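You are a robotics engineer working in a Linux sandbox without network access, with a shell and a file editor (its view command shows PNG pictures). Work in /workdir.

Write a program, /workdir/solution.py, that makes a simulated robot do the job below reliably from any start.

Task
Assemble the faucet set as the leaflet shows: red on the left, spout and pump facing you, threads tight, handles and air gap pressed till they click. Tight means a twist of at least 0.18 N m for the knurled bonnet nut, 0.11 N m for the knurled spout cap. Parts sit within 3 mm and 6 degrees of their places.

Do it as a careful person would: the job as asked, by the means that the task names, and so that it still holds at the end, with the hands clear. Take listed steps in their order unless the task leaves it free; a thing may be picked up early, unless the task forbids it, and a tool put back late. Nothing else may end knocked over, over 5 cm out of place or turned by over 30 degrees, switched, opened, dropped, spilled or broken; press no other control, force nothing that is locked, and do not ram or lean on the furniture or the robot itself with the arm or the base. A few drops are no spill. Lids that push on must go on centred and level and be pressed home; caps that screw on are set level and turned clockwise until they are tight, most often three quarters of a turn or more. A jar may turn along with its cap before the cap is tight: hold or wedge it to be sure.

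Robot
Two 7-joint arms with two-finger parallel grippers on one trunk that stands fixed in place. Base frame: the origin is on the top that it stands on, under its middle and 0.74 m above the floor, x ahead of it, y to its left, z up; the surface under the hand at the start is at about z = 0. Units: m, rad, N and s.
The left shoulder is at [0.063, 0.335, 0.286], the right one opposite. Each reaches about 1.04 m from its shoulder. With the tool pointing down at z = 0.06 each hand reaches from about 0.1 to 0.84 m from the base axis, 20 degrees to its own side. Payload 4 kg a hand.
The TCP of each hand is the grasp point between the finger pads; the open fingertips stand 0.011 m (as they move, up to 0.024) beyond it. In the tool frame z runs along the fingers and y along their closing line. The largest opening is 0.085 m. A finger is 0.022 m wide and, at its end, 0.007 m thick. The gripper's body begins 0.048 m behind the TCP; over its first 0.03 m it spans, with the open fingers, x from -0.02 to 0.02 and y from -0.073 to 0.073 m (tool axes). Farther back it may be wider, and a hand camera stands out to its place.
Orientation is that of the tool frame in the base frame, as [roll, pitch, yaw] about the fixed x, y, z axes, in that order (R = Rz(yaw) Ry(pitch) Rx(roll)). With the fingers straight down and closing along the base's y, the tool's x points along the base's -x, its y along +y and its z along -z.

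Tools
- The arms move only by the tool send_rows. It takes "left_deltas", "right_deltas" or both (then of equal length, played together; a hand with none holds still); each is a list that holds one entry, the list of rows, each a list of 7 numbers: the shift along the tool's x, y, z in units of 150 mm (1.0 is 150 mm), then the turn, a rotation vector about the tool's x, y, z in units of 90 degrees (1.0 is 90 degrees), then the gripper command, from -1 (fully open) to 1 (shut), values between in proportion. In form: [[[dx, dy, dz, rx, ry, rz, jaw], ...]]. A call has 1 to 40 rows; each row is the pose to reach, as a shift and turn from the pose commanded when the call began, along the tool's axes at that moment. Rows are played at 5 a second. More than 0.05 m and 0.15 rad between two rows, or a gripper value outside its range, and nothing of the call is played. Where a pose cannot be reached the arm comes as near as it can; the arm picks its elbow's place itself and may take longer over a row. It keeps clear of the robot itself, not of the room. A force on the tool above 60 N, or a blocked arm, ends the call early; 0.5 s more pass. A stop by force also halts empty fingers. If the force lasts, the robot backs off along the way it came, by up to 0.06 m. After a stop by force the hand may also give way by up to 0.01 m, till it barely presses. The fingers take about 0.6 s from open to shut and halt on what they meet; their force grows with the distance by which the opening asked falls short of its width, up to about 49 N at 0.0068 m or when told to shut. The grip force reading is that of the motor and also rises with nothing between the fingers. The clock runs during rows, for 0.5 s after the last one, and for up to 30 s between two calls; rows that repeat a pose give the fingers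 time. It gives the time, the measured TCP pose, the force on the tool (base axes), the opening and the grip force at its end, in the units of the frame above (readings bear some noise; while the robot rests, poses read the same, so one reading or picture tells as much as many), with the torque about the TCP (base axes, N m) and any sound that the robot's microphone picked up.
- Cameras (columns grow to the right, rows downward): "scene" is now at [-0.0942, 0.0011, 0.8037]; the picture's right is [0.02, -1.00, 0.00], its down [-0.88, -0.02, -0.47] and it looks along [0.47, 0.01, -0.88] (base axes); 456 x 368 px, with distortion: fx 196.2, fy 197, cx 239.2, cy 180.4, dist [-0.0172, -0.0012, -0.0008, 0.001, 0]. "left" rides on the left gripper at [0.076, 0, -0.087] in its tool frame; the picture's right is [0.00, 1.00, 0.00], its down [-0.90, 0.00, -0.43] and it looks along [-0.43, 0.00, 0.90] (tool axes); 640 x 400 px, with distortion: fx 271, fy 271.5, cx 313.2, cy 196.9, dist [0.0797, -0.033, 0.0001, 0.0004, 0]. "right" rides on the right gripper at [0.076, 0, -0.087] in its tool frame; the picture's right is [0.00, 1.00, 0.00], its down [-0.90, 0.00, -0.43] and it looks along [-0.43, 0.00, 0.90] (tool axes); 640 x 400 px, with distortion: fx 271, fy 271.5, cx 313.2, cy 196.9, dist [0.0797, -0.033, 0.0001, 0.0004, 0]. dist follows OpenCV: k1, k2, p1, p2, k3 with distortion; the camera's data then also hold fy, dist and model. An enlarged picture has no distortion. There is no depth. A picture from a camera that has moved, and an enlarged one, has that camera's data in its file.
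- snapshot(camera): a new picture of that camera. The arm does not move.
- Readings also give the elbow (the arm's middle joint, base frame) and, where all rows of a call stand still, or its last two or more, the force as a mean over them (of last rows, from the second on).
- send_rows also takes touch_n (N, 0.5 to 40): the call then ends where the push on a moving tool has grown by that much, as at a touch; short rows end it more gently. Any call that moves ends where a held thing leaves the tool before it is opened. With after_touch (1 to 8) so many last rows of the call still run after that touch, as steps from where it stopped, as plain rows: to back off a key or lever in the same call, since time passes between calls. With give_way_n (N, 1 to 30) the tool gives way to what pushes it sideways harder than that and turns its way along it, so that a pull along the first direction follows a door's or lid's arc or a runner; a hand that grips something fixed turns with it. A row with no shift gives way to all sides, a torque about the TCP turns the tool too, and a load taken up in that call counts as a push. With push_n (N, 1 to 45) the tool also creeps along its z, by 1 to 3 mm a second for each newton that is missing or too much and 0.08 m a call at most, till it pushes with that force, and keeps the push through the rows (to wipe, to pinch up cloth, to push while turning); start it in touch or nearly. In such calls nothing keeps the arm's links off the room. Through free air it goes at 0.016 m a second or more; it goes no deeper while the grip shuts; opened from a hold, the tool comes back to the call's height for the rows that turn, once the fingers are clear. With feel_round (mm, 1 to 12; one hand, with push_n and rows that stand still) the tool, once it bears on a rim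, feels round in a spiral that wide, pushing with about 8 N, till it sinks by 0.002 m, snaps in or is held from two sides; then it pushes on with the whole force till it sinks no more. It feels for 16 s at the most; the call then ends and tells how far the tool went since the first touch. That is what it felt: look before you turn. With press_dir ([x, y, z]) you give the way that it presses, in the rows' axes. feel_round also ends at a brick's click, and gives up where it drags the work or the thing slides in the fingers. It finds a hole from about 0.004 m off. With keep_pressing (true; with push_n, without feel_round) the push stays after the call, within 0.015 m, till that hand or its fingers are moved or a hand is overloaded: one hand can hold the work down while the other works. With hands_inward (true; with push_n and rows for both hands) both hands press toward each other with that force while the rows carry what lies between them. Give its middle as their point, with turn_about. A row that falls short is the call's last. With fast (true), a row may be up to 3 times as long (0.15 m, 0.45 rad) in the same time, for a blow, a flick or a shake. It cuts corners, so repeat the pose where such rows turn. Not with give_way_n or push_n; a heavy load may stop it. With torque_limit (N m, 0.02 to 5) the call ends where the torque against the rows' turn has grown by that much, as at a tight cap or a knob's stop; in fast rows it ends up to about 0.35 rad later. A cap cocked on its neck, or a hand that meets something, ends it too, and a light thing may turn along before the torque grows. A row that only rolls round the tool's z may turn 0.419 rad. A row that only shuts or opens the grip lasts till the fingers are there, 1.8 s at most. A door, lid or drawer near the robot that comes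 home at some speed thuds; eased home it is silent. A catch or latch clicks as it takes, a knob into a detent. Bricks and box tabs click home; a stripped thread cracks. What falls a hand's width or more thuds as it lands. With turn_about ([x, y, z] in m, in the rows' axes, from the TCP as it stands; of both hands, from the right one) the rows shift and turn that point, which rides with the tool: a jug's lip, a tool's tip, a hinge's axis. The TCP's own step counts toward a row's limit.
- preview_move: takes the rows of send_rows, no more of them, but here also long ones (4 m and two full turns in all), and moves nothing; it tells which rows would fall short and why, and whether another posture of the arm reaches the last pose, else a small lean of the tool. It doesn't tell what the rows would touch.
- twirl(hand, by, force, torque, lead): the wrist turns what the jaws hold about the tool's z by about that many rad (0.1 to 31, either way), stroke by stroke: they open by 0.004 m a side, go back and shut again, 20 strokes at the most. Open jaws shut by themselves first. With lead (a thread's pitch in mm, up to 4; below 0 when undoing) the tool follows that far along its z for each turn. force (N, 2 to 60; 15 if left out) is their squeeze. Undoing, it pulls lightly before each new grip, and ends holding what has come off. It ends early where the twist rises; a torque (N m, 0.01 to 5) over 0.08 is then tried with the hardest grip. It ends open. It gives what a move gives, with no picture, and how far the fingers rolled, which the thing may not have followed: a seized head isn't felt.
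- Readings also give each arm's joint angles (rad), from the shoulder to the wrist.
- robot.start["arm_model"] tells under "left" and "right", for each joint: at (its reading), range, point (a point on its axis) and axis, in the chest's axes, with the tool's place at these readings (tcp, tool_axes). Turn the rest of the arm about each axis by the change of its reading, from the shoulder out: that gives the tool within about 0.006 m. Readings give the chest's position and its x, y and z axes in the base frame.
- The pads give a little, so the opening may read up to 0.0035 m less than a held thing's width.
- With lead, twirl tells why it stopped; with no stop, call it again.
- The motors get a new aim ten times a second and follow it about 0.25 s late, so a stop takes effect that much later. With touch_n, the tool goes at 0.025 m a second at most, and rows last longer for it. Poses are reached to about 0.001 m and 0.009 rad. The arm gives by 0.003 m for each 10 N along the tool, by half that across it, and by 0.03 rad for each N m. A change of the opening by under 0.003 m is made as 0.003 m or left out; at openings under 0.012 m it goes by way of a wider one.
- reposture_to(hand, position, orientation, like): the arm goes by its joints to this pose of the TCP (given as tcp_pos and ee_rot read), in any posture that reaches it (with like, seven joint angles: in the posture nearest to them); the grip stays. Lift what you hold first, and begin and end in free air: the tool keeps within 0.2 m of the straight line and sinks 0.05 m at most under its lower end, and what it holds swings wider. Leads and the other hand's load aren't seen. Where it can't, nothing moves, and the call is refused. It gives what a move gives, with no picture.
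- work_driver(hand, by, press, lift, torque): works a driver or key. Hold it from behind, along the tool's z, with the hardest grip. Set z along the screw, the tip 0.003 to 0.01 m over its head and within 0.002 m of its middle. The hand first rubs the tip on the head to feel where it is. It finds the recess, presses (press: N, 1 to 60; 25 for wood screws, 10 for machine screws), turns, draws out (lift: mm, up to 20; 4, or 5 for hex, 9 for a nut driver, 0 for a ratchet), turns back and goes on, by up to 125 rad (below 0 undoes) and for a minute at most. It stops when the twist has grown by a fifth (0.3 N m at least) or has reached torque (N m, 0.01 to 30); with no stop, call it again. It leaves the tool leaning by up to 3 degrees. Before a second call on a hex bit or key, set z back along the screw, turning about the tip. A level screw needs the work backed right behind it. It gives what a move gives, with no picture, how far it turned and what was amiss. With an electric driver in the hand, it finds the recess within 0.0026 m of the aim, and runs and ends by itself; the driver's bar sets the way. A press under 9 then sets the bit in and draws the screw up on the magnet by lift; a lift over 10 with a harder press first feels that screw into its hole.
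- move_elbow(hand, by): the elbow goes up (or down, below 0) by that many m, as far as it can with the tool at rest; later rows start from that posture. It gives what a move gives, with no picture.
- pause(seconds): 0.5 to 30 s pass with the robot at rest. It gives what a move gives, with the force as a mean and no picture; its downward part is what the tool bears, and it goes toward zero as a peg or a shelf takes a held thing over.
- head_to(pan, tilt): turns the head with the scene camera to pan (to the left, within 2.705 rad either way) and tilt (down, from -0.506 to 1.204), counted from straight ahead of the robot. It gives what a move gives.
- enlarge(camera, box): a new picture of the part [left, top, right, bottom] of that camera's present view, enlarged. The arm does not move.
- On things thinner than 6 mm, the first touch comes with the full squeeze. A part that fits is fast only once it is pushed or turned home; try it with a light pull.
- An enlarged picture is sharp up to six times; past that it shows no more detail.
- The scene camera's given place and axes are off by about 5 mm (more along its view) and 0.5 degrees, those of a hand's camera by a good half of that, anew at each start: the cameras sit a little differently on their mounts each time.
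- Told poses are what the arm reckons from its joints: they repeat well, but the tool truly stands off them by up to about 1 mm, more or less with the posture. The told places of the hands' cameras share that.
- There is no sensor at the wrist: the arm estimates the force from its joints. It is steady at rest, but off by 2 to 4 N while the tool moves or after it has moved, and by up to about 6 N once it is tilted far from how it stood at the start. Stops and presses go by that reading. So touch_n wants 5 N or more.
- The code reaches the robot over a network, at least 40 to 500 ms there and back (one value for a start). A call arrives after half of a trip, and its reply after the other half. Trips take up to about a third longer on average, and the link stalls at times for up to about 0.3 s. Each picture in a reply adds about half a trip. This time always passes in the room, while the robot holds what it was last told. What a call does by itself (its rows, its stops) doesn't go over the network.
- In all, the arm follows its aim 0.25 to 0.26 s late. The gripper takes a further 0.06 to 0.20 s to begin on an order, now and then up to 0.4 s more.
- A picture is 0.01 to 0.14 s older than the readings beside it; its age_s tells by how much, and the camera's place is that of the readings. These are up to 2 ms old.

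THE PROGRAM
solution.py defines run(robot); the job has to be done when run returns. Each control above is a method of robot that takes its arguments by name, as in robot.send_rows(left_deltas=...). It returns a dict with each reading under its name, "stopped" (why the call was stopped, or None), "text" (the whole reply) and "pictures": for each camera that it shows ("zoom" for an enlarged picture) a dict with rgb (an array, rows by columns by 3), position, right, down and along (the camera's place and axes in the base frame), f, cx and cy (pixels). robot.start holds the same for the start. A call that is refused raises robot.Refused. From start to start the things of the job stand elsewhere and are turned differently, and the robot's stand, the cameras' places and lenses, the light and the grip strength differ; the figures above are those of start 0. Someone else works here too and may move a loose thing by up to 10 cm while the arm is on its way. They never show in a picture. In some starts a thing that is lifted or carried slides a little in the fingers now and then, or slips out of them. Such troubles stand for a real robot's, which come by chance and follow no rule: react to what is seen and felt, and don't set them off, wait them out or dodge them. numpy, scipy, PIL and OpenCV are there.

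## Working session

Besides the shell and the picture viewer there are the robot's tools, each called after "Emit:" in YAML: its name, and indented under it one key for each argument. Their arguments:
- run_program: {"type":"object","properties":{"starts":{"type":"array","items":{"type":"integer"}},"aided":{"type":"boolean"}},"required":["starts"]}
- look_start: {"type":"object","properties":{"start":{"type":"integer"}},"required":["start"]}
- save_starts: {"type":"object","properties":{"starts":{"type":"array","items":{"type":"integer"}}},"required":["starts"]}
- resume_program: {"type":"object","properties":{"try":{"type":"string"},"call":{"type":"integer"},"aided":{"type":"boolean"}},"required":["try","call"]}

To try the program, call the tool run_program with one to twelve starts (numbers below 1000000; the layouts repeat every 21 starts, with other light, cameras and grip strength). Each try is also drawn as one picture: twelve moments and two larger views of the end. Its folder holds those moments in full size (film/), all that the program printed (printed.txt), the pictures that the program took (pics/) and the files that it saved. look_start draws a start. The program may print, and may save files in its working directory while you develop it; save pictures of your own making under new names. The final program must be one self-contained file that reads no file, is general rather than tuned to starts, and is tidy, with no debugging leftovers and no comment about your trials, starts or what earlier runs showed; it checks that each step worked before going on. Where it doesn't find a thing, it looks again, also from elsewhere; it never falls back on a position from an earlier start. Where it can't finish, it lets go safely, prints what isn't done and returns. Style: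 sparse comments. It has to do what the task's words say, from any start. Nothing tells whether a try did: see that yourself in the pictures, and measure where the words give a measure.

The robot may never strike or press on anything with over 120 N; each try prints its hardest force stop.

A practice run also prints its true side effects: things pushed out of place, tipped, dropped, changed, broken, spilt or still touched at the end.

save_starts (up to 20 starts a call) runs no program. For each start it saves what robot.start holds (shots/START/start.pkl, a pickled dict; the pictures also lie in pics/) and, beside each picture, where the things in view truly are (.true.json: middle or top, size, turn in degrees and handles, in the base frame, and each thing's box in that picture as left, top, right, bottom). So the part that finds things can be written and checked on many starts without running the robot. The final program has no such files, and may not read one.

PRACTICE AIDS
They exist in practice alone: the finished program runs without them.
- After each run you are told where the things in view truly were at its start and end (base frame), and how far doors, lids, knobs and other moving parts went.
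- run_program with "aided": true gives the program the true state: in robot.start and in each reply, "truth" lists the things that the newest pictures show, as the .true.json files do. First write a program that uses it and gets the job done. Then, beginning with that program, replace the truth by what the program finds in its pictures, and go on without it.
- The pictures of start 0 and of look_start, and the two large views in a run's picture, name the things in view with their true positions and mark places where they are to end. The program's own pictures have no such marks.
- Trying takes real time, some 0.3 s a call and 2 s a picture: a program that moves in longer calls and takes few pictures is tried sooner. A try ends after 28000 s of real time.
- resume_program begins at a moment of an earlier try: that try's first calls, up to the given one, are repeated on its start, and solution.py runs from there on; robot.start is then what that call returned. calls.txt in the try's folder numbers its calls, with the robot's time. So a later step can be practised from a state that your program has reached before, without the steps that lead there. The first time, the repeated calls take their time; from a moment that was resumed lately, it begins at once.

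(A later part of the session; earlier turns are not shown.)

```bash
cd /workdir; cat src/10_geom* src/20_shapes* src/25_parts*
```

```text
"""Assembles the kitchen faucet set in the order of its leaflet."""
import contextlib
import dataclasses
import functools
import itertools

import cv2
import numpy as np
from scipy import ndimage
from scipy.optimize import least_squares
from scipy.spatial import cKDTree
from scipy.spatial.transform import Rotation

MM = 0.001
DEG = np.pi / 180
EX, EY, EZ = np.eye(3)


class Trouble(Exception):
    """A step did not work out and may be tried again."""


class Lost(Trouble):
    """The part is no longer in the fingers."""


# ---------------------------------------------------------------- poses

def unit(v):
    return v / np.maximum(np.linalg.norm(v, axis=-1, keepdims=True), 1e-12)


def wrap(a, period=2 * np.pi):
    return (a + period / 2) % period - period / 2


def pose(p=(0, 0, 0), R=np.eye(3)):
    T = np.eye(4)
    T[:3, :3], T[:3, 3] = R, p
    return T


def shift(x=0.0, y=0.0, z=0.0):
    return pose((x, y, z))


def turn(axis, angle=1.0):
    return pose(R=cv2.Rodrigues(np.asarray(axis, float) * angle)[0])


def inv(T):
    return pose(-T[:3, 3] @ T[:3, :3], T[:3, :3].T)


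def apply(T, points):
    return np.asarray(points) @ T[:3, :3].T + T[:3, 3]


def rotvec(T):
    return Rotation.from_matrix(T[:3, :3]).as_rotvec()


def about(point, T):
    return pose(point) @ T @ pose(-np.asarray(point))


def gap(A, B):
    D = inv(A) @ B
    return np.linalg.norm(D[:3, 3]), np.linalg.norm(rotvec(D))


def near(A, B, far, angle):
    return np.less(gap(A, B), (far, angle)).all()


def blend(A, B, t):
    D = inv(A) @ B
    return A @ pose(D[:3, 3] * t) @ turn(rotvec(D), t)


def yaw_of(T):
    return np.arctan2(T[1, 0], T[0, 0])


def lean_of(T):
    return np.arccos(np.clip(T[2, 2], -1, 1))


def at_height(T, z):
    return shift(z=z - T[2, 3]) @ T


def box_around(points, half):
    corners = np.array(list(itertools.product((-1, 1), repeat=3))) * half
    return (np.reshape(points, (-1, 1, 3)) + corners).reshape(-1, 3)


def downward(yaw=0.0, tilt=0.0):
    """Fingers down, the camera toward yaw; tilt leans the wrist to the camera's side."""
    return turn(EZ, yaw) @ turn(EY, tilt) @ turn(EX, np.pi)


# ---------------------------------------------------------------- shapes (drawn in mm)

WOOD, GREY, BRASS, RED, BLUE, GREEN, CHROME, ANY = range(8)


def circle(radius, step):
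    a = np.linspace(0, 2 * np.pi, max(8, int(2 * np.pi * radius / step)), endpoint=False)
    return np.column_stack([np.cos(a), np.sin(a), 0 * a])


def pointing(origin, direction):
    z = unit(np.asarray(direction, float))
    x = unit(np.cross(EY if abs(z[1]) < 0.9 else EX, z))
    return pose(np.asarray(origin) * MM, np.column_stack([x, np.cross(z, x), z]))


class Shape:
    """A surface as points (place, normal, curl, finish) and creases (place, two normals)."""

    def __init__(self, step=0.8):
        self.step, self.skin, self.creases = step, np.zeros((0, 10)), np.zeros((0, 9))

    def add(self, T, points, *vectors, finish=None):
        columns = [apply(T, points * MM)] + [np.broadcast_to(v, points.shape) @ T[:3, :3].T for v in vectors]
        if finish is None:
            self.creases = np.vstack([self.creases, np.hstack(columns)])
        else:
            self.skin = np.vstack([self.skin, np.column_stack(columns + [np.full(len(points), finish)])])

    def sweep(self, finish, profile, T, rim):
        """Sweeps a profile of (offset, height), listed with the solid on its left, round a rim."""
        profile = np.array(profile, float)
        normals = unit(np.diff(profile, axis=0)[:, ::-1] * [1, -1])
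        for i, (a, b, n) in enumerate(zip(profile, profile[1:], normals)):
            count = int(np.ceil(np.linalg.norm(b - a) / self.step))
            for r, z in a + np.outer((np.arange(count) + 0.5) / count, b - a):
                points, out = rim(r)
                self.add(T, points + EZ * z, out * n[0] + EZ * n[1],
                         (np.roll(out, 1, 0) - out) * n[0] / 2, finish=finish)
            m = normals[i - 1]
            if (i or np.array_equal(a, profile[-1])) and m @ n < 0.85:
                points, out = rim(a[0])
                self.add(T, points + EZ * a[1], out * n[0] + EZ * n[1], out * m[0] + EZ * m[1])
        return self

    def lathe(self, finish, profile, T=pose()):
        return self.sweep(finish, profile, T, lambda r: (circle(r, self.step) * r, circle(r, self.step)))

    def seam(self, radius, height, slope=0):
        """A line that shows all round a wall or, with a slope, on a top."""
        out = circle(radius, self.step)
        self.add(pose(), out * radius + EZ * height, unit(out + EZ * 30 * slope), unit(out + EZ * (60 * slope + 0.01)))
        return self

    def tube(self, finish, path, radius):
        path = np.array([(x, 0, z) for x, z in path], float)
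        for a, b in zip(path, path[1:]):
            self.lathe(finish, [(radius, 0), (radius, np.linalg.norm(b - a))], pointing(a, b - a))
        return self

    def block(self, finish, middle, half, low, high, corner=0.0, bevel=0.1, holes=()):
        """An upright block with rounded corners, a bevelled top and holes of (x, y, radius)."""
        T, inner = shift(middle[0] * MM, middle[1] * MM), np.array(half) - corner
        grid = np.stack(np.meshgrid(*[np.linspace(-h, h, int(2 * h / self.step) + 2) for h in half], 0), -1)
        grid = grid.reshape(-1, 3)
        keep = np.linalg.norm(np.maximum(np.abs(grid[:, :2]) - inner, 0), axis=1) <= max(corner - bevel, 0) + 1e-6
        for x, y, r in holes:
            keep &= np.hypot(grid[:, 0] - x, grid[:, 1] - y) > r
            self.lathe(finish, [(r + 0.1, high), (r, high), (r, high - 3)], T @ shift(x * MM, y * MM))
        self.add(T, grid[keep] + EZ * high, EZ, 0, finish=finish)
        ends = np.array([(1, 1, 0), (-1, 1, 0), (-1, -1, 0), (1, -1, 0)]) * [*inner, 0]
        points, out = [], []
        for i in range(4):
            count = int(np.linalg.norm(ends[i] - ends[i - 1]) / self.step) + 2
            bend = np.linspace(0, 1, int(1.6 * corner / self.step))
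            points += [*np.linspace(ends[i - 1], ends[i], count), *[ends[i]] * len(bend)]
            out += [(np.cos(a), np.sin(a), 0) for a in np.pi / 2 * (i + np.r_[np.zeros(count), bend])]
        points, out = np.array(points), np.array(out)
        profile = [(corner - 0.1, low), (corner, low), (corner, high - bevel), (corner - bevel, high), (corner - bevel - 0.1, high)]
        profile = profile if bevel > 0.1 else profile[:2] + [(corner, high), profile[-1]]
        return self.sweep(finish, profile, T, lambda r: (points + out * r, out))

    @functools.cache
    def hull(self, cell=0.003):
        return thin(self.skin[:, :3], cell)


def thin(points, cell):
    return points[np.unique(np.round(points / cell), axis=0, return_index=True)[1]]


def tip_reach(width):
    """How far the fingertips stand beyond the TCP at this opening."""
    return np.sqrt(0.0575 ** 2 - (width / 2 - 0.0055) ** 2) - 0.0328


def by_millimetre(build):
    cached = functools.cache(build)
    return lambda width: cached(int(np.clip(round(width / MM), 0, 85)) * MM)


def finger_blocks(width):
    """Pad, pad holder and link of a finger, each as half width, thickness, back end and front end."""
    tip = tip_reach(width) / MM
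    return [(11, 7, tip - 37, tip), (9, 13, tip - 33, tip - 7), (19, 32, -50, tip - 33)]


@by_millimetre
def finger_shape(width):
    shape = Shape(2)
    for (half, thick, low, high), side in itertools.product(finger_blocks(width), (-1, 1)):
        shape.block(ANY, (0, side * (width / MM + thick) / 2), (half, thick / 2), low, high)
    return shape


def pad_shape(width):
    """The edges of the finger pads that the hand's camera sees."""
    tip, shape = tip_reach(width) / MM, Shape()
    for side in (-1, 1):
        y = side * (width / 2 / MM + np.array([-0.07, 1.42, 6.54]))
        lines = [((10.8, at, tip - 34), (10.8, at, tip - 4), EX, EY) for at in y]
        lines += [((10.8, y[1], z), (10.8, y[2], z), EX, EZ) for z in (tip - 3.2, tip - 37.1)]
        lines += [((-10.8, y[0], tip - 34), (-10.8, y[0], tip - 5), EX, -side * EY),
                  ((-7, y[0], tip), (7, y[0], tip), EZ, -side * EY)]
        for a, b, *normals in lines:
            shape.add(pose(), np.linspace(a, b, 24), *normals)
    return shape


@by_millimetre
def hand_points(width):
    """Points on the hand, its camera and the wrist, with 3 mm to spare behind the fingers."""
    body = Shape(8).block(ANY, (0, 0), (23, 67 + width / MM / 10), -100, -43)
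    body.block(ANY, (-7, 0), (51, 42), -150, -76, 20).block(ANY, (70, 0), (32, 20), -125, -73)
    body.lathe(ANY, [(48, -330), (48, -150)])
    return np.vstack([finger_shape(width).hull(0.004), body.hull(0.01)])


@functools.cache
def limb_shape(length):
    return Shape(8).lathe(ANY, [(0, -50), (68, -50), (68, length + 50), (0, length + 50)])


def cartridge_shape(colour):
    shape = Shape().lathe(colour, [(0, 0), (9.4, 0), (10, 0.6), (10, 25.3), (13.5, 25.3), (13.5, 29.4), (7, 29.4)])
    return shape.lathe(ANY, [(7, 29.4), (7, 40.8), (5.5, 42.4), (4.35, 42.4), (4.35, 62.4), (3.2, 63.6), (0, 63.6)])


def handle_shape(colour):
    shape = Shape().lathe(CHROME, [(0, 22), (22, 22), (22, 0), (25, 0), (24.3, 27), (20.5, 33), (11.4, 41),
                                   (10.5, 47), (11.9, 52), (11.9, 64.3), (9, 67.3), (7.4, 67.3)])
    for d in (EX, EY, -EX, -EY):
        shape.lathe(CHROME, [(4.1, 11.5), (5.4, 28.2), (4.7, 29), (0, 29)], pointing(EZ * 58.5, d))
    return shape.lathe(colour, [(7.4, 67.3), (0, 67.6)]).seam(7.4, 67.3, 1)


def spout_shape():
    shape = Shape().lathe(CHROME, [(12.8, 0), (19, 0), (19, 63.6), (18.4, 64.2), (12.8, 64.2), (12.8, 0)])
    shape.lathe(CHROME, [(10.6, 0), (10.6, 8), (9, 9)], pointing((16, 0, 33.2), (1, 0, 0.17)))
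    shape.lathe(CHROME, [(0, 0), (10.5, 0), (10.5, 15), (9, 15)], shift(0.17, 0, 0.046))
    return shape.tube(CHROME, [(24.7, 34.7), (38, 37.4), (58, 43.3), (77.5, 52.3), (97, 63), (116.5, 72.4), (136, 79.1),
                               (153, 82.3), (162, 81.3), (168, 77), (170, 70), (170, 61)], 9)


def pump_shape():
    shape = Shape().lathe(GREY, [(0, 0), (3, 0), (3, 45), (5, 45), (7.1, 47), (7.1, 75)])
    shape.lathe(CHROME, [(7.1, 75), (13, 75), (13, 107), (11.3, 109), (0, 109)])
    return shape.tube(CHROME, [(13, 100.5), (49, 101.2), (57, 100.5), (63, 97.5), (67.5, 93.3)], 3.5)


def nut_shape():
    return Shape().lathe(BRASS, [(16, 0), (20.25, 0), (20.25, 17.3), (19.8, 18), (7.5, 18), (7.5, 13), (16, 13), (16, 0)]
                         ).seam(20.25, 13.6)


def plate_shape():
    return Shape(1.2).block(CHROME, (0, 0), (130, 28), 0, 20, 12, 1, [(-100, 0, 17), (0, 0, 13.5), (100, 0, 17)])


def spout_cap_shape():
    return Shape().lathe(CHROME, [(5, 10), (5, 0), (18.3, 0), (18.3, 10.7), (17.2, 16.5), (11.7, 21.6), (0, 24)]
                         ).seam(18.3, 10.7)


def gap_cap_shape():
    return Shape().lathe(GREEN, [(0, 13), (14.5, 13), (14.5, 0), (17.4, 0), (17.4, 15.8), (15.5, 17.8), (0, 17.8)]
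                         ).seam(17.4, 13)


def cover_shape():
    return Shape().lathe(CHROME, [(0, 40), (19, 40), (19, 0), (21.5, 0), (21.5, 43), (17.5, 46), (0, 46)]).seam(21.5, 40)


def collar_shape():
    return Shape().lathe(CHROME, [(7.5, 0), (12.6, 0), (12.6, 18), (19.9, 18), (19.9, 35.2), (19.3, 36), (9.5, 36),
                                  (7.5, 34), (7.5, 0)])


def valve_shape():
    """The valve body and the air gap, about the foot of the spout's post."""
    shape = Shape().block(BRASS, (0, 0), (14, 114), 87, 92, 3, 3)
    for y in (-0.1, 0.1):
        shape.lathe(BRASS, [(14.8, 92), (14.8, 109.5), (15.4, 110), (15.4, 118.2), (14.5, 119), (11.9, 119),
                            (10.6, 117.5), (10.6, 94), (0, 94)], shift(y=y))
    shape.lathe(BRASS, [(12.3, 92), (12.3, 165), (9.5, 168), (4.8, 168), (4.8, 178), (3.7, 179), (0, 179)])
    shape.seam(12.3, 115).seam(12.3, 154.5)
    return shape.lathe(GREY, [(20, 84), (20, 87), (14, 87), (14, 117), (12, 119), (0, 119)], shift(y=-0.178))


def deck_shape():
    return Shape(2).block(GREY, (0, 0), (60, 220), 64, 84, holes=[(0, 178, 13.5)])


def jig_shape():
    """The deck's feet and the holders that are screwed to the bench beside it."""
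    shape = Shape(2).lathe(WOOD, [(11, 10), (11, 35), (0, 35)], shift(0.155, -0.385))
    for middle, half, high in [((-35, 285), (22, 22), 12), ((-35, -285), (22, 22), 12), ((0, 385), (27, 27), 20),
                               ((135, 385), (20, 20), 78), ((155, -385), (30, 30), 10),
                               ((0, 120), (56, 19), 64), ((0, -160), (56, 19), 64)]:
        shape.block(WOOD, middle, half, 0, high)
    return shape


# ---------------------------------------------------------------- parts

@dataclasses.dataclass
class Hold:
    """Where the pads may take a part: they close along the frame's y, between its z = 0 and height."""
    frame: np.ndarray
    width: float
    height: float
    most_tilt: float = 135
    cost: float = 0.0
    seats: bool = True

    def grips(self):
        for tilt in np.arange(-self.most_tilt, self.most_tilt + 1, 15) * DEG:
            side, down = abs(np.sin(tilt)), np.cos(tilt)
            beyond = 4 * side if down > 0.6 else min(8.0, self.width / 2 - 1)
            z = 11 * side + beyond * down if down > -0.1 else self.height - 11 * side + beyond * down
            if down < 0.6 and self.height < 22:
                z = self.height / 2
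            for flip in (0, np.pi):
                tool = shift(z=z * MM) @ downward(flip, tilt) @ shift(z=beyond * MM - tip_reach(self.width * MM))
                yield Grip(self.frame @ tool, self.width * MM, self.cost + 1.5 * tilt ** 2, self.seats)


@dataclasses.dataclass
class Grip:
    tool: np.ndarray
    width: float
    cost: float
    seats: bool


@dataclasses.dataclass(eq=False)
class Part:
    name: str
    shape: Shape
    place: tuple            # y and z of its foot on the deck
    entry: float            # how far above its place it begins to go on
    holds: list
    rests: list             # the tips and spins with which it can lie
    usual: int = 1          # how many of those are to be expected unless it has fallen
    order: int = 0          # of its symmetry; 0 if it is round
    facing: float = 0.0
    torque: float = 0.0
    clicks: bool = False
    sinks: float = 0.0      # from how far above its place it slides home by itself
    stands_off: float = 0.0  # how far above its place it stays until it is turned or pressed home
    stands: list = dataclasses.field(default_factory=list)  # its poses in a holder
    hooks: list = dataclasses.field(default_factory=list)   # holes that a fingertip can drag it by
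    pose: np.ndarray = None
    fitted: bool = False

    def points(self, cell=0.003):
        return apply(self.pose, self.shape.hull(cell))

    @property
    def middle(self):
        return self.points().mean(0)

    @property
    def plain(self):
        """Whether it is round and all chrome, and so easily taken for another such part."""
        return not self.order and (self.shape.skin[:, 9] == CHROME).all()

    @property
    def twins(self):
        count = self.order or 24
        return [turn(EZ, 2 * np.pi * i / count) for i in range(count)]

    def resting(self, rest):
        """Its pose when it lies so, with its middle over the origin."""
        R = turn(EX, rest[0] * DEG) @ turn(EZ, rest[1] * DEG)
        points = apply(R, self.shape.hull(0.001))
        return shift(*-points.mean(0)[:2], -points[:, 2].min()) @ R

    def yaws(self, T):
        """The turns about the vertical that make the part at T look different."""
        level = abs(T[2, 2]) > 0.98
        if level and not self.order:
            return [0.0]
        span = 2 * np.pi / (self.order if level else 1)
        radius = np.linalg.norm(apply(T, self.shape.hull())[:, :2].std(0))
        return np.linspace(0, span, int(span * radius / 0.003) + 1, endpoint=False)

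    def grips(self):
        found = [grip for hold in self.holds for grip in hold.grips()]
        return [grip for grip in found if (self.order or grip.tool[1, 1] < 0) and self.clears(grip)]

    def clears(self, grip):
        """Whether the hand touches the part with its pads alone."""
        x, y, z = apply(inv(grip.tool), self.shape.hull(0.0015)).T / MM
        out = np.abs(y) - grip.width / 2 / MM
        fingers = [(np.abs(x) < half + 1.5) & (out > 1) & (out < thick + 5) & (z > low) & (z < high + 1.5)
                   for half, thick, low, high in finger_blocks(grip.width)]
        return not np.any(fingers) and z[np.abs(x) < 26].min() > -42 and z.min() > -70


def hold(z, width, height, x=0.0, yaw=0.0, **options):
    return Hold(shift(x * MM, 0, z * MM) @ turn(EZ, yaw * DEG), width, height, **options)


def sideways(frame, width):
    """Holds on a tube along the frame's x, for a part that lies on its side."""
    return [Hold(frame @ turn(EX, a) @ shift(z=-0.004), width, 8, 30, 1, False) for a in (np.pi / 2, -np.pi / 2)]


def catalogue():
    """The parts in the leaflet's order."""
    tumbles = [(0, 0), (180, 0), (90, 0)]
    sides = [('hot', RED, 100), ('cold', BLUE, -100)]
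    nut = nut_shape()
    parts = [Part(f'{name} cartridge', cartridge_shape(colour), (y, 93.7), 25.3,
                  [hold(31.5, 14, 10, most_tilt=30), hold(44, 9, 19, most_tilt=90, cost=0.5),
                   hold(0, 20, 22, seats=False)], [(0, 0), (82, 0), (105, 0)]) for name, colour, y in sides]
    parts.append(Part('deck plate', plate_shape(), (0, 84), 95,
                      [hold(3, 56, 17, x, most_tilt=30, cost=c) for x, c in ((42, 0), (62, 0.6))]
                      + [hold(3, 56, 17, x, cost=c, seats=False) for x, c in ((0, 0), (50, 0.5), (100, 2))],
                      tumbles, order=2, facing=np.pi / 2, hooks=[(-0.1, 0, 0), (0.1, 0, 0)]))
    parts += [Part(f'{name} bonnet nut', nut, (y, 111), 46.3, [hold(3, 40.5, 15)], tumbles, torque=0.27, stands_off=4.5)
              for name, _, y in sides]
    parts.append(Part('spout', spout_shape(), (0, 104), 75,
                      [hold(29, 18, 20, 55, most_tilt=30), hold(49, 38, 22, yaw=90, most_tilt=60, cost=3),
                       *sideways(shift(0.055, 0, 0.0424) @ turn(EY, -0.33), 18)],
                      [(90, -3), (-90, 3)], usual=0, order=1, facing=np.pi,
                      stands=[shift(z=0.012) @ turn(EY, 3 * DEG)]))
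    parts.append(Part('spout cap', spout_cap_shape(), (0, 169), 10, [hold(2, 36.5, 12)], tumbles,
                      torque=0.18, stands_off=5))
    parts += [Part(f'{name} handle', handle_shape(colour), (y, 105), 52.3,
                   [hold(8, 49, 18, yaw=45), hold(49, 58, 18, most_tilt=45, cost=1.5)],
                   [(0, 0), (180, 0), (90, 45)], order=4, clicks=True, stands_off=3) for name, colour, y in sides]
    parts.append(Part('air gap cap', gap_cap_shape(), (-178, 106), 13, [hold(3, 35, 13)], tumbles,
                      clicks=True, stands_off=3))
    parts.append(Part('pump collar', collar_shape(), (178, 66), 18, [hold(21, 40, 15)], tumbles))
    parts.append(Part('air gap cover', cover_shape(), (-178, 88), 36, [hold(20, 43, 24)], tumbles,
                      clicks=True, stands_off=3))
    crosswise = [hold(z, width, 22, yaw=90 + spin, most_tilt=90, cost=cost, seats=width > 20) for spin in (-7.5, 7.5)
                 for z, width, cost in ((71, 26, 0), (65, 26, 0.3), (50, 14, 1))]
    parts.append(Part('soap pump', pump_shape(), (178, 27), 75,
                      [*[hold(84, 26, 24, yaw=yaw, most_tilt=30, cost=abs(yaw) / 100) for yaw in (0, 30, -30)],
                       hold(95, 7, 9, 38, most_tilt=30, cost=5), *crosswise, *sideways(shift(0.032, 0, 0.101), 7)],
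                      [(90, -7.5), (-90, 7.5)], usual=2, order=1, facing=np.pi, sinks=13, stands=[shift(z=0.003)]))
    return parts
```

```bash
cd /workdir; cat src/30_vision* src/40_arm*
```

```text
# ---------------------------------------------------------------- vision

def ramp(x, zero, one):
    return np.clip((x - zero) / (one - zero), 0, 1)


def tones(rgb):
    """Lightness, warmth and greenness, on a log scale."""
    r, g, b = cv2.split(np.log(cv2.GaussianBlur(rgb.astype(np.float32), (0, 0), 0.9) + 6))
    return np.dstack([(r + g + b) / 3, r - b, g - (r + b) / 2])


def eye_of(picture):
    return pose(picture['position'], np.column_stack([picture[k] for k in ('right', 'down', 'along')]))


def bench_tone(picture):
    """The warmth and greenness of the bench: the commonest among the warmer pixels."""
    tone = tones(picture['rgb'])[::3, ::3, 1:].reshape(-1, 2)
    tone = tone[tone[:, 0] > np.percentile(tone[:, 0], 90) - 0.2]
    return np.median(tone, axis=0)


def sample(image, uv):
    return cv2.remap(image, uv.astype(np.float32), None, cv2.INTER_LINEAR, borderMode=cv2.BORDER_REPLICATE)


class View:
    """An undistorted picture with its camera's pose."""

    def __init__(self, picture, eye, wood):
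        self.eye, self.f, self.centre = eye, picture['f'], np.array([picture['cx'], picture['cy']])
        self.tones = tones(picture['rgb'])
        self.size = np.array(self.tones.shape[1::-1])
        tone = self.tones[..., 1:] - wood
        bench = (np.abs(tone) < (0.15, 0.035)).all(2)
        if bench.mean() > 0.15:
            tone -= np.median(tone[bench], axis=0)
        warm, green = tone[..., 0], tone[..., 1]
        self.colours = {GREEN: ramp(green, 0.1, 0.25) * ramp(warm, 0.0, -0.2), BLUE: ramp(warm, -0.7, -0.95),
                        RED: ramp(green, -0.12, -0.25) * ramp(warm, -0.1, 0.1),
                        BRASS: ramp(warm + 3 * green, 0.28, 0.5) * ramp(warm, 0.0, 0.15)}
        vivid = np.max(list(self.colours.values()), axis=0)
        self.colours[GREY] = ramp(warm + 1.5 * green, -0.12, -0.26) * (1 - vivid)
        self.colours[WOOD] = 1 - np.maximum(vivid, self.colours[GREY])
        # Glare washes brass out to the hue of the bench, but leaves it lighter.
        around = ndimage.median_filter(self.tones[::16, ::16, 0], 13, mode='reflect')
        glare = ramp(self.tones[..., 0] - cv2.resize(around, tuple(self.size)), 0.14, 0.26)
        self.colours[BRASS] = np.maximum(self.colours[BRASS], glare * ramp(warm + 3 * green, -0.05, 0.1))
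        self.front = self.robot = self.depths([])

    def project(self, points):
        p = apply(inv(self.eye), points)
        z = np.maximum(p[..., 2], 0.01)
        return self.centre + self.f * p[..., :2] / z[..., None], z

    def footprint(self):
        """The middle and half size of a box round what it shows of the bench."""
        corners = (np.array([(0, 0), (1, 0), (0, 1), (1, 1)]) * self.size - self.centre) / self.f
        rays = unit(np.column_stack([corners, np.ones(4)])) @ self.eye[:3, :3].T
        ends = rays[:, :2] * self.eye[2, 3] / np.maximum(-rays[:, 2:], 0.6)
        ends = np.vstack([ends, 0.7 * ends]) + self.eye[:2, 3]
        return (ends.min(0) + ends.max(0)) / 2, np.ptp(ends, axis=0) / 2

    def pixels(self, points):
        """Rows and columns of the points, their depths, and which are in the picture."""
        uv, z = self.project(points)
        at = np.clip(np.round(uv), 0, self.size - 1).astype(int)
        return (at[..., 1], at[..., 0]), z, ((uv > 1) & (uv < self.size - 2)).all(-1) & (z > 0.02)

    def depths(self, things):
        """The depth picture of some shapes at their poses."""
        front = np.full(self.size[::-1], 9, np.float32)
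        for shape, T in things:
            if not self.pixels(apply(T, shape.hull(0.01)))[2].any():
                continue
            (v, u), z, inside = self.pixels(apply(T, shape.skin[:, :3]))
            if inside.any():
                layer = np.full_like(front, 9)
                np.minimum.at(layer, (v[inside], u[inside]), z[inside].astype(np.float32))
                k = 2 * int(0.6 * shape.step * MM * self.f / np.percentile(z[inside], 10) + 0.7) + 1
                front = np.minimum(front, cv2.erode(layer, np.ones((k, k), np.uint8)))
        return front

    def sees(self, points, front, slack=0.002):
        at, z, inside = self.pixels(points)
        return inside & (z < front[at] + slack)

    def edges(self, shape, T, front):
        """The shape's visible edge points, with their normals in the picture."""
        eye = apply(inv(T), self.eye[:3, 3])
        skin, fold = shape.skin, shape.creases
        ray = skin[:, :3] - eye
        rim = np.abs((skin[:, 3:6] * ray).sum(1)) < np.abs((skin[:, 6:9] * ray).sum(1))
        fold = fold[np.minimum(*[(fold[:, i:i + 3] * (fold[:, :3] - eye)).sum(1) for i in (3, 6)]) < 0]
        points = apply(T, np.vstack([skin[rim, :3], fold[:, :3]]))
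        out = unit(np.vstack([skin[rim, 3:6], fold[:, 3:6] + fold[:, 6:9]])) @ T[:3, :3].T
        along = unit(np.vstack([np.cross(skin[rim, 3:6], skin[rim, 6:9]), np.cross(fold[:, 3:6], fold[:, 6:9])]))
        lift = shape.step * MM + 1.5 * np.linalg.norm(eye) / self.f
        seen = self.sees(points + out * lift, front) & self.sees(points, self.front)
        points, along = points[seen], along[seen] @ T[:3, :3].T
        uv = self.project(points)[0]
        normals = unit(self.project(points + along * 1e-4)[0] - uv)[:, ::-1] * [1, -1]
        cell = max(2.0, 1.2 * MM * self.f / np.linalg.norm(eye))
        keep = np.unique(np.round(uv / cell) @ [1, 4096], return_index=True)[1]
        keep = keep[::len(keep) // 600 + 1]
        return points[keep], normals[keep]

    def profiles(self, points, normals, half):
        """How much of an edge there is along each normal, every half pixel."""
        line = self.project(points)[0][:, None] + np.arange(-half - 2, half + 2.1, 0.5)[:, None] * normals[:, None]
        side = normals[:, None, ::-1] * [1, -1]
        tone = sum(sample(self.tones, line + k * side) for k in (-1.5, 0, 1.5)) / 3
        slope = np.linalg.norm((tone[:, 2:] - tone[:, :-2]) * [1, 1, 2], axis=2)[:, 3:-3]
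        return slope / (slope + 0.02 + np.median(slope, axis=1, keepdims=True))

    def pulls(self, points, normals):
        """How a shift of each point moves it along its normal, in pixels for a metre."""
        uv, z = self.project(points)
        local = np.column_stack([normals, -(normals * (uv - self.centre)).sum(1) / self.f])
        return (local * self.f / z[:, None]) @ self.eye[:3, :3].T


def levers(points, pulls, frame):
    return np.hstack([pulls @ frame[:3, :3], np.cross(points - frame[:3, 3], pulls) @ frame[:3, :3]])


def twist(values):
    return pose(values[:3]) @ turn(values[3:6])


def consensus(profiles, slopes, mean):
    """The step, in units of its spread, that puts the most points on edges."""
    rng, middle = np.random.default_rng(0), profiles.shape[1] // 2
    rows, step, spread = np.arange(len(profiles)), np.zeros_like(mean), np.eye(len(mean))
    for _ in range(6):
        tries = rng.multivariate_normal(step, spread, 500)
        moves = 2 * tries @ slopes.T
        soft = ndimage.maximum_filter1d(profiles ** 2, 2 * int(0.25 * np.median(moves.std(0))) + 1, axis=1)
        at = np.clip(np.round(moves).astype(int) + middle, 0, 2 * middle)
        merit = soft[rows, at].mean(1) - 0.002 * ((tries - mean) ** 2).sum(1)
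        best = tries[np.argsort(-merit)[:30]]
        step, spread = best.mean(0), np.cov(best.T) + 0.1 * spread
    return step


def nearest_edges(profiles, expected):
    """The offset and strength of the edge nearest to each expected offset, in pixels."""
    left, mid, right = profiles[:, :-2], profiles[:, 1:-1], profiles[:, 2:]
    offsets = (np.arange(mid.shape[1]) - mid.shape[1] // 2 + (right - left) / (4 * mid - 2 * left - 2 * right + 1e-6)) / 2
    peak = (mid >= left) & (mid > right) & (mid > 0.25)
    best = np.argmin(np.where(peak, np.abs(offsets - expected[:, None]) / (mid + 0.01), np.inf), axis=1)
    rows = np.arange(len(best))
    return np.where(peak, offsets, 99)[rows, best], mid[rows, best]


def polish(profiles, slopes, mean, slack):
    step = np.zeros_like(mean)
    for factor in (3, 2.5, 2, 2, 1.5, 1.5, 1, 1, 1, 1):
        expected = slopes @ step
        offsets, strength = nearest_edges(profiles, expected)
        weights = 0.3 * (strength / slack / (1 + ((offsets - expected) / (factor * slack)) ** 2)) ** 2
        step = np.linalg.solve(slopes.T @ (slopes * weights[:, None]) + np.eye(len(step)),
                               slopes.T @ (weights * offsets) + mean)
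    return step


def align(view, observe, spread, rounds=(1, 0.4, 0, 0)):
    """Finds the values for which the edges that observe(values) gives lie on the picture's edges."""
    values = np.zeros(len(spread))
    for share in rounds:
        points, normals, slopes = observe(values)
        if len(points) < 10:
            break
        slopes = slopes * spread * (share or 1)
        if share:
            half = int(np.clip(2.5 * np.median(np.linalg.norm(slopes, axis=1)), 6, 60))
            values += consensus(view.profiles(points, normals, half), slopes, -values / spread / share) * spread * share
        else:
            slack = 0.6 + 0.08 * MM * view.f / view.project(points)[1]
            values += polish(view.profiles(points, normals, 8), slopes, -values / spread, slack) * spread
    return values


def spreads(*values):
    """Spreads along and about x, y and z, from millimetres and degrees."""
    return np.array(values, float) * np.repeat([MM, DEG], 3)


def fit(view, things, spread, frame, **options):
    """The small motion that makes the things fit the picture; its spread is in the frame's axes."""
    def motion(values):
        return frame @ twist(values) @ inv(frame)

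    def observe(values):
        moved = [(shape, motion(values) @ T) for shape, T in things]
        front = view.depths(moved)
        points, normals = map(np.vstack, zip(*[view.edges(shape, T, front) for shape, T in moved]))
        return points, normals, levers(points, view.pulls(points, normals), frame @ pose(values[:3]))

    return motion(align(view, observe, spread, **options))


def agreement(view, things, play=0.3):
    """The share of the things' edges that the picture shows, give or take so many mm."""
    front = view.depths(things)
    points, normals = map(np.vstack, zip(*[view.edges(shape, T, front) for shape, T in things]))
    if len(points) < 10:
        return 0.0
    offsets, strength = nearest_edges(view.profiles(points, normals, 8), np.zeros(len(points)))
    slack = 0.8 + play * MM * view.f / view.project(points)[1]
    return np.mean(ramp(strength, 0.2, 0.45) * ramp(np.abs(offsets), 1.6 * slack, 0.8 * slack))


def colouring(view, shape, T):
    """How well the colours bear the shape out at T, and how much of it is in sight."""
    skin = shape.skin[::len(shape.skin) // 2500 + 1]
    points, normals = apply(T, skin[:, :3]), skin[:, 3:6] @ T[:3, :3].T
    ray = unit(points - view.eye[:3, 3])
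    facing = -(normals * ray).sum(1)
    at, z, inside = view.pixels(points)
    bare = (facing > 0.1) & (~inside | (z < view.depths([(shape, T)])[at] + 0.004))
    seen = bare & inside & (z < view.front[at] + 0.002)
    if not seen.any():
        return 0.0, 0.0
    mirrors_sky = (ray + 2 * facing[:, None] * normals)[:, 2] > 0.45
    finish = np.where((skin[:, 9] == CHROME) & mirrors_sky, GREY, skin[:, 9])
    shares = [np.average(colour[at][here], weights=facing[here]) for k, colour in view.colours.items()
              if (here := seen & (finish == k)).sum() > 6]
    return np.prod(shares) ** (1 / len(shares)) if shares else 0.7, facing[seen].sum() / facing[bare].sum()


@dataclasses.dataclass
class Match:
    pose: np.ndarray
    edge: float
    colour: float
    share: float
    brass: bool     # its colour says little, so its edges have to say more

    @property
    def plausible(self):
        return self.edge > (0.65 if self.brass else 0.45) and self.colour > 0.25 and self.share > 0.1


def match(view, shape, trials, frame=None, **options):
    """The best fit of a shape from trials of (pose, spread); the first is preferred."""
    best = None
    for i, (start, spread) in enumerate(trials):
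        centre = pose(apply(start, shape.hull().mean(0))) if frame is None else frame
        T = fit(view, [(shape, start)], spread, centre, **options) @ start
        seen = Match(T, agreement(view, [(shape, T)]), *colouring(view, shape, T), BRASS in shape.skin[:, 9])
        if (merit := seen.edge * ramp(seen.colour, -0.5, 0.5) + 0.05 * (i == 0)) > (best[0] if best else -1):
            best = merit, seen
        if merit > 0.85:
            break
    return best[1]


PLAN_CELL = 0.002


def stencil(shape, T):
    """Groups of points, as seen from above, that should and should not show a colour."""
    points, up = apply(T, shape.skin[:, :3]), shape.skin[:, 3:6] @ T[2, :3]
    order = np.argsort(-points[:, 2])
    cells = np.round(points[order, :2] / PLAN_CELL).astype(int)
    corner = cells.min(0) - 6
    free = np.ones(cells.max(0) - corner + 7, bool)
    free[tuple((cells - corner).T)] = False
    top = order[np.unique(cells @ [1, 4096], return_index=True)[1]]
    top = top[(up[top] > 0.8) | (shape.skin[top, 9] != CHROME)]
    points, finish = points[top], np.where(shape.skin[top, 9] == CHROME, GREY, shape.skin[top, 9]).astype(int)
    away = ndimage.distance_transform_edt(free)
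    ring = (np.argwhere((away > 1.9) & (away < 4)) + corner) * PLAN_CELL
    ring = np.column_stack([ring, points[cKDTree(points[:, :2]).query(ring)[1], 2]])
    rng = np.random.default_rng(0)
    groups = [(k, True, points[finish == k]) for k in np.unique(finish) if k != ANY and (finish == k).sum() > 5]
    groups.append((np.bincount(finish)[:ANY].argmax(), False, ring))
    return [(k, wanted, rng.permutation(p)[:int(np.clip(len(p) / 6, 20, 70))]) for k, wanted, p in groups]


class Plan:
    """The colours of a view, laid out on the bench for any height."""

    def __init__(self, view, middle, half):
        self.view, self.layers, self.pad = view, {}, 120
        self.count = (2 * np.array(half) / PLAN_CELL).astype(int)
        self.corner = np.array(middle[:2]) - half
        axes = [c + PLAN_CELL * np.arange(-self.pad, n + self.pad) for c, n in zip(self.corner, self.count)]
        self.grid = np.stack(np.meshgrid(*axes, 0, indexing='ij'), -1)[:, :, 0].astype(np.float32)

    def layer(self, finish, level):
        if level not in self.layers:
            at, z, inside = self.view.pixels(self.grid + EZ * level * 0.008)
            self.layers[level] = at, inside & (z < self.view.front[at] + 0.012)
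        if (finish, level) not in self.layers:
            at, seen = self.layers[level]
            self.layers[finish, level] = np.where(seen, self.view.colours[finish][at], np.float32(0.25))
        return self.layers[finish, level]

    def search(self, shape, T, yaws, count):
        """The likeliest poses that T takes by a turn about the vertical and a shift."""
        groups, best, which = stencil(shape, T), np.zeros(self.count), np.zeros(self.count)
        for yaw in yaws:
            score = np.ones(self.count, np.float32)
            for finish, wanted, points in groups:
                total = np.zeros(self.count, np.float32)
                cells = np.round(apply(turn(EZ, yaw), points) / (PLAN_CELL, PLAN_CELL, 0.008)).astype(int)
                for i, j, level in cells + (self.pad, self.pad, 0):
                    total += self.layer(finish, level)[i:i + self.count[0], j:j + self.count[1]]
                total /= len(points)
                score *= total ** (1 / (len(groups) - 1)) if wanted else np.maximum(1 - total, 0)
            which[score > best] = yaw
            best = np.maximum(best, score)
        peaks = np.argwhere((best == ndimage.maximum_filter(best, 11)) & (best > 0.3))
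        peaks = peaks[np.argsort(-best[tuple(peaks.T)])][:count]
        return [(best[i, j], shift(*self.corner + (i * PLAN_CELL, j * PLAN_CELL)) @ turn(EZ, which[i, j]) @ T)
                for i, j in peaks]


# ---------------------------------------------------------------- arms

OPEN = 0.085


def spin(axis, angles):
    return Rotation.from_rotvec(np.multiply.outer(angles, axis)).as_matrix()


def zyz(R):
    """Both sets of z-y-z angles of each rotation."""
    a = np.stack([np.arctan2(R[:, 1, 2], R[:, 0, 2]), np.arccos(np.clip(R[:, 2, 2], -1, 1)),
                  np.arctan2(R[:, 2, 1], -R[:, 2, 0])], -1)
    return a, wrap(a * [1, -1, 1] + [np.pi, 0, np.pi])


class Linkage:
    """The arm as a ball joint, a hinge and a ball joint."""
    SWIVELS = np.linspace(-1.2, 1.2, 13) + 0.01

    def __init__(self, model, chest):
        T, points, axes = pose(), [], []
        for point, axis, at in zip(model['point'], model['axis'], model['at']):
            points.append(apply(T, point))
            axes.append(T[:3, :3] @ axis)
            T = T @ about(point, turn(axis, -at))
        self.signs = np.sign(np.sum(axes, 1))
        self.shoulder = np.array([*points[0][:2], points[1][2]]) + chest
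        self.lengths = np.diff([points[1][2], points[3][2], points[5][2], apply(T, model['tcp'])[2]])
        self.flange = T[:3, :3] @ np.transpose(model['tool_axes'])
        self.low, self.high = np.transpose(model['range'])

    def forward(self, q):
        """The tool's pose, and the places of shoulder, elbow and wrist."""
        R, points = np.eye(3), [self.shoulder]
        for i, angle in enumerate(q * self.signs):
            R = R @ turn(EY if i % 2 else EZ, angle)[:3, :3]
            if i % 2:
                points.append(points[-1] + R[:, 2] * self.lengths[i // 2])
        return pose(points[3], R @ self.flange), np.array(points[:3])

    def inverse(self, T, near=None, pull=0.1):
        """The easiest posture for a pose and its strain, or None."""
        upper, fore, hand = self.lengths
        reach = T[:3, 3] - hand * T[:3, 2] - self.shoulder
        d = np.linalg.norm(reach)
        bend = np.arccos(np.clip((d * d - upper ** 2 - fore ** 2) / (2 * upper * fore), -1, 1))
        if not 0.3 < bend < self.high[3] - 0.06:
            return None, np.inf
        u = reach / d
        up = unit(EZ - u[2] * u)
        along = (d * d + upper ** 2 - fore ** 2) / (2 * d)
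        out = np.outer(np.cos(self.SWIVELS), up) + np.outer(np.sin(self.SWIVELS), np.cross(u, up))
        z = (along * u + np.sqrt(upper ** 2 - along ** 2) * out) / upper
        y = np.cross(out, u)
        arm = np.stack([np.cross(y, z), y, z], -1)
        wrist = zyz((arm @ turn(EY, bend)[:3, :3]).transpose(0, 2, 1) @ T[:3, :3] @ self.flange.T)[0]
        q = np.vstack([np.column_stack([s, np.full(len(s), bend), wrist]) for s in zyz(arm)]) * self.signs
        room = np.minimum(q - self.low, self.high - q)
        strain = 4 * (np.maximum(0.5 - room, 0) ** 2).sum(1) + np.tile(self.SWIVELS ** 2, 2)
        strain += 0.1 * q[:, 2] ** 2 + 4 * np.maximum(0.5 - q[:, 5], 0) ** 2
        strain[np.delete(room, 3, 1).min(1) < 0.08] = np.inf
        best = np.argmin(strain if near is None else strain + pull * ((q - near) ** 2).sum(1))
        return (q[best], strain[best]) if np.isfinite(strain[best]) else (None, np.inf)


class Arm:
    def __init__(self, cell, name):
        start = cell.robot.start
        self.cell, self.name, self.side = cell, name, 1 if name == 'left' else -1
        self.links = Linkage(start['arm_model'][name], np.array(start['chest position']))
        self.aim, self.opening = self.pose, OPEN
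        self.camera = inv(self.pose) @ eye_of(start['pictures'][name])
        self.load = None        # the part in the fingers
        self.held = pose()      # its pose in the tool's frame
        self.misjudged = None   # how much too far the camera takes it to be

    def read(self, key):
        return np.array(self.cell.reading[f'{self.name}_{key}'])

    @property
    def pose(self):
        return pose(self.read('tcp_pos'), Rotation.from_euler('xyz', self.read('ee_rot')).as_matrix())

    @property
    def joints(self):
        return self.read('joint angles')

    @property
    def width(self):
        return float(self.read('grip_width'))

    @property
    def limbs(self):
        """Its column, upper arm and forearm as shapes at their poses."""
        joints = np.vstack([self.links.shoulder * [1, 1, 0], self.links.forward(self.joints)[1]])
        return [(limb_shape(round(np.linalg.norm(b - a) / MM)), pointing(a / MM, b - a))
                for a, b in zip(joints, joints[1:])]

    def call(self, name, aim=None, **arguments):
        """Makes a call that moves the arm; tells whether it ran to its end."""
        reply = self.cell.call(name, **arguments)
        short = reply['stopped'] or 'out of reach' in reply['text']
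        self.aim = self.pose if short or aim is None else aim
        if self.load and ('left the tool' in reply['text'] or self.width < 0.003):
            raise Lost('it slipped out of the fingers')
        return not short

    def play(self, poses, **options):
        jaw = float(np.clip(1 - 2 * self.opening / OPEN, -1, 1))
        for i in range(0, len(poses), 40):
            some = poses[i:i + 40]
            steps = [inv(self.aim) @ T for T in some]
            rows = [[*map(float, D[:3, 3] / 0.15), *map(float, rotvec(D) / (np.pi / 2)), jaw] for D in steps]
            aim = None if 'push_n' in options else some[-1]
            if not self.call('send_rows', aim, **{self.name + '_deltas': [rows]}, **options):
                return False
        return True

    def line(self, *goals, step=0.04, swing=0.14, **options):
        poses, here = [], self.aim
        for goal in goals:
            far, angle = gap(here, goal)
            count = max(1, int(np.ceil(max(far / step, angle / swing))))
            poses += [blend(here, goal, (i + 1) / count) for i in range(count)]
            here = goal
        return self.play(poses, **options)

    def go(self, *goals, **options):
        if not self.line(*goals, **options):
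            raise Trouble('the hand could not get there')

    def feel(self, *goals, step=0.004, force=9):
        """Moves slowly through the goals; tells whether it got there without a touch."""
        return self.line(*goals, step=step, swing=0.03, touch_n=force)

    def push(self, force, rows=10, **options):
        self.play([self.aim] * rows, push_n=force, press_dir=(-self.aim[2, :3]).tolist(), **options)

    def jaws(self, opening):
        self.opening = opening
        self.play([self.aim])
        return self.width

    def jump(self, T, q):
        return self.call('reposture_to', T, hand=self.name, position=T[:3, 3].tolist(), like=q.tolist(),
                         orientation=Rotation.from_matrix(T[:3, :3]).as_euler('xyz').tolist())


class Cell:
    """The robot with its latest readings and its cameras."""

    def __init__(self, robot):
        self.robot, self.reading, self.clicked = robot, dict(robot.start), False
        self.arms = [Arm(self, 'left'), Arm(self, 'right')]
        self.lenses = robot.start['pictures']
        self.wood = {name: bench_tone(picture) for name, picture in self.lenses.items()}
        self.mounts = {name: pose() for name in self.lenses}

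    def call(self, name, **arguments):
        try:
            reply = getattr(self.robot, name)(**arguments)
        except self.robot.Refused as refusal:
            reply = {'stopped': 'refused', 'text': str(refusal)}
        self.reading.update(reply)
        self.clicked |= 'snap' in reply['text']
        return reply

    def photograph(self, camera, eye, points):
        """An enlarged picture of the points, as far as the camera at eye has them in its field."""
        lens = self.lenses[camera]
        size = np.array(lens['rgb'].shape[1::-1])
        p = apply(inv(eye @ self.mounts[camera]), points)
        uv = np.clip((lens['cx'], lens['cy']) + lens['f'] * p[:, :2] / np.maximum(p[:, 2:], 0.02), 0, size)
        half = size / 2 * np.clip(((np.ptp(uv, axis=0) + 12) / size).max(), 0.2, 1)
        middle = np.clip((uv.min(0) + uv.max(0)) / 2, half, size - half)
        box = np.round([*(middle - half), *(middle + half)]).astype(int).tolist()
        picture = self.call('enlarge', camera=camera, box=box)['pictures']['zoom']
        return View(picture, eye_of(picture) @ self.mounts[camera], self.wood[camera])
```

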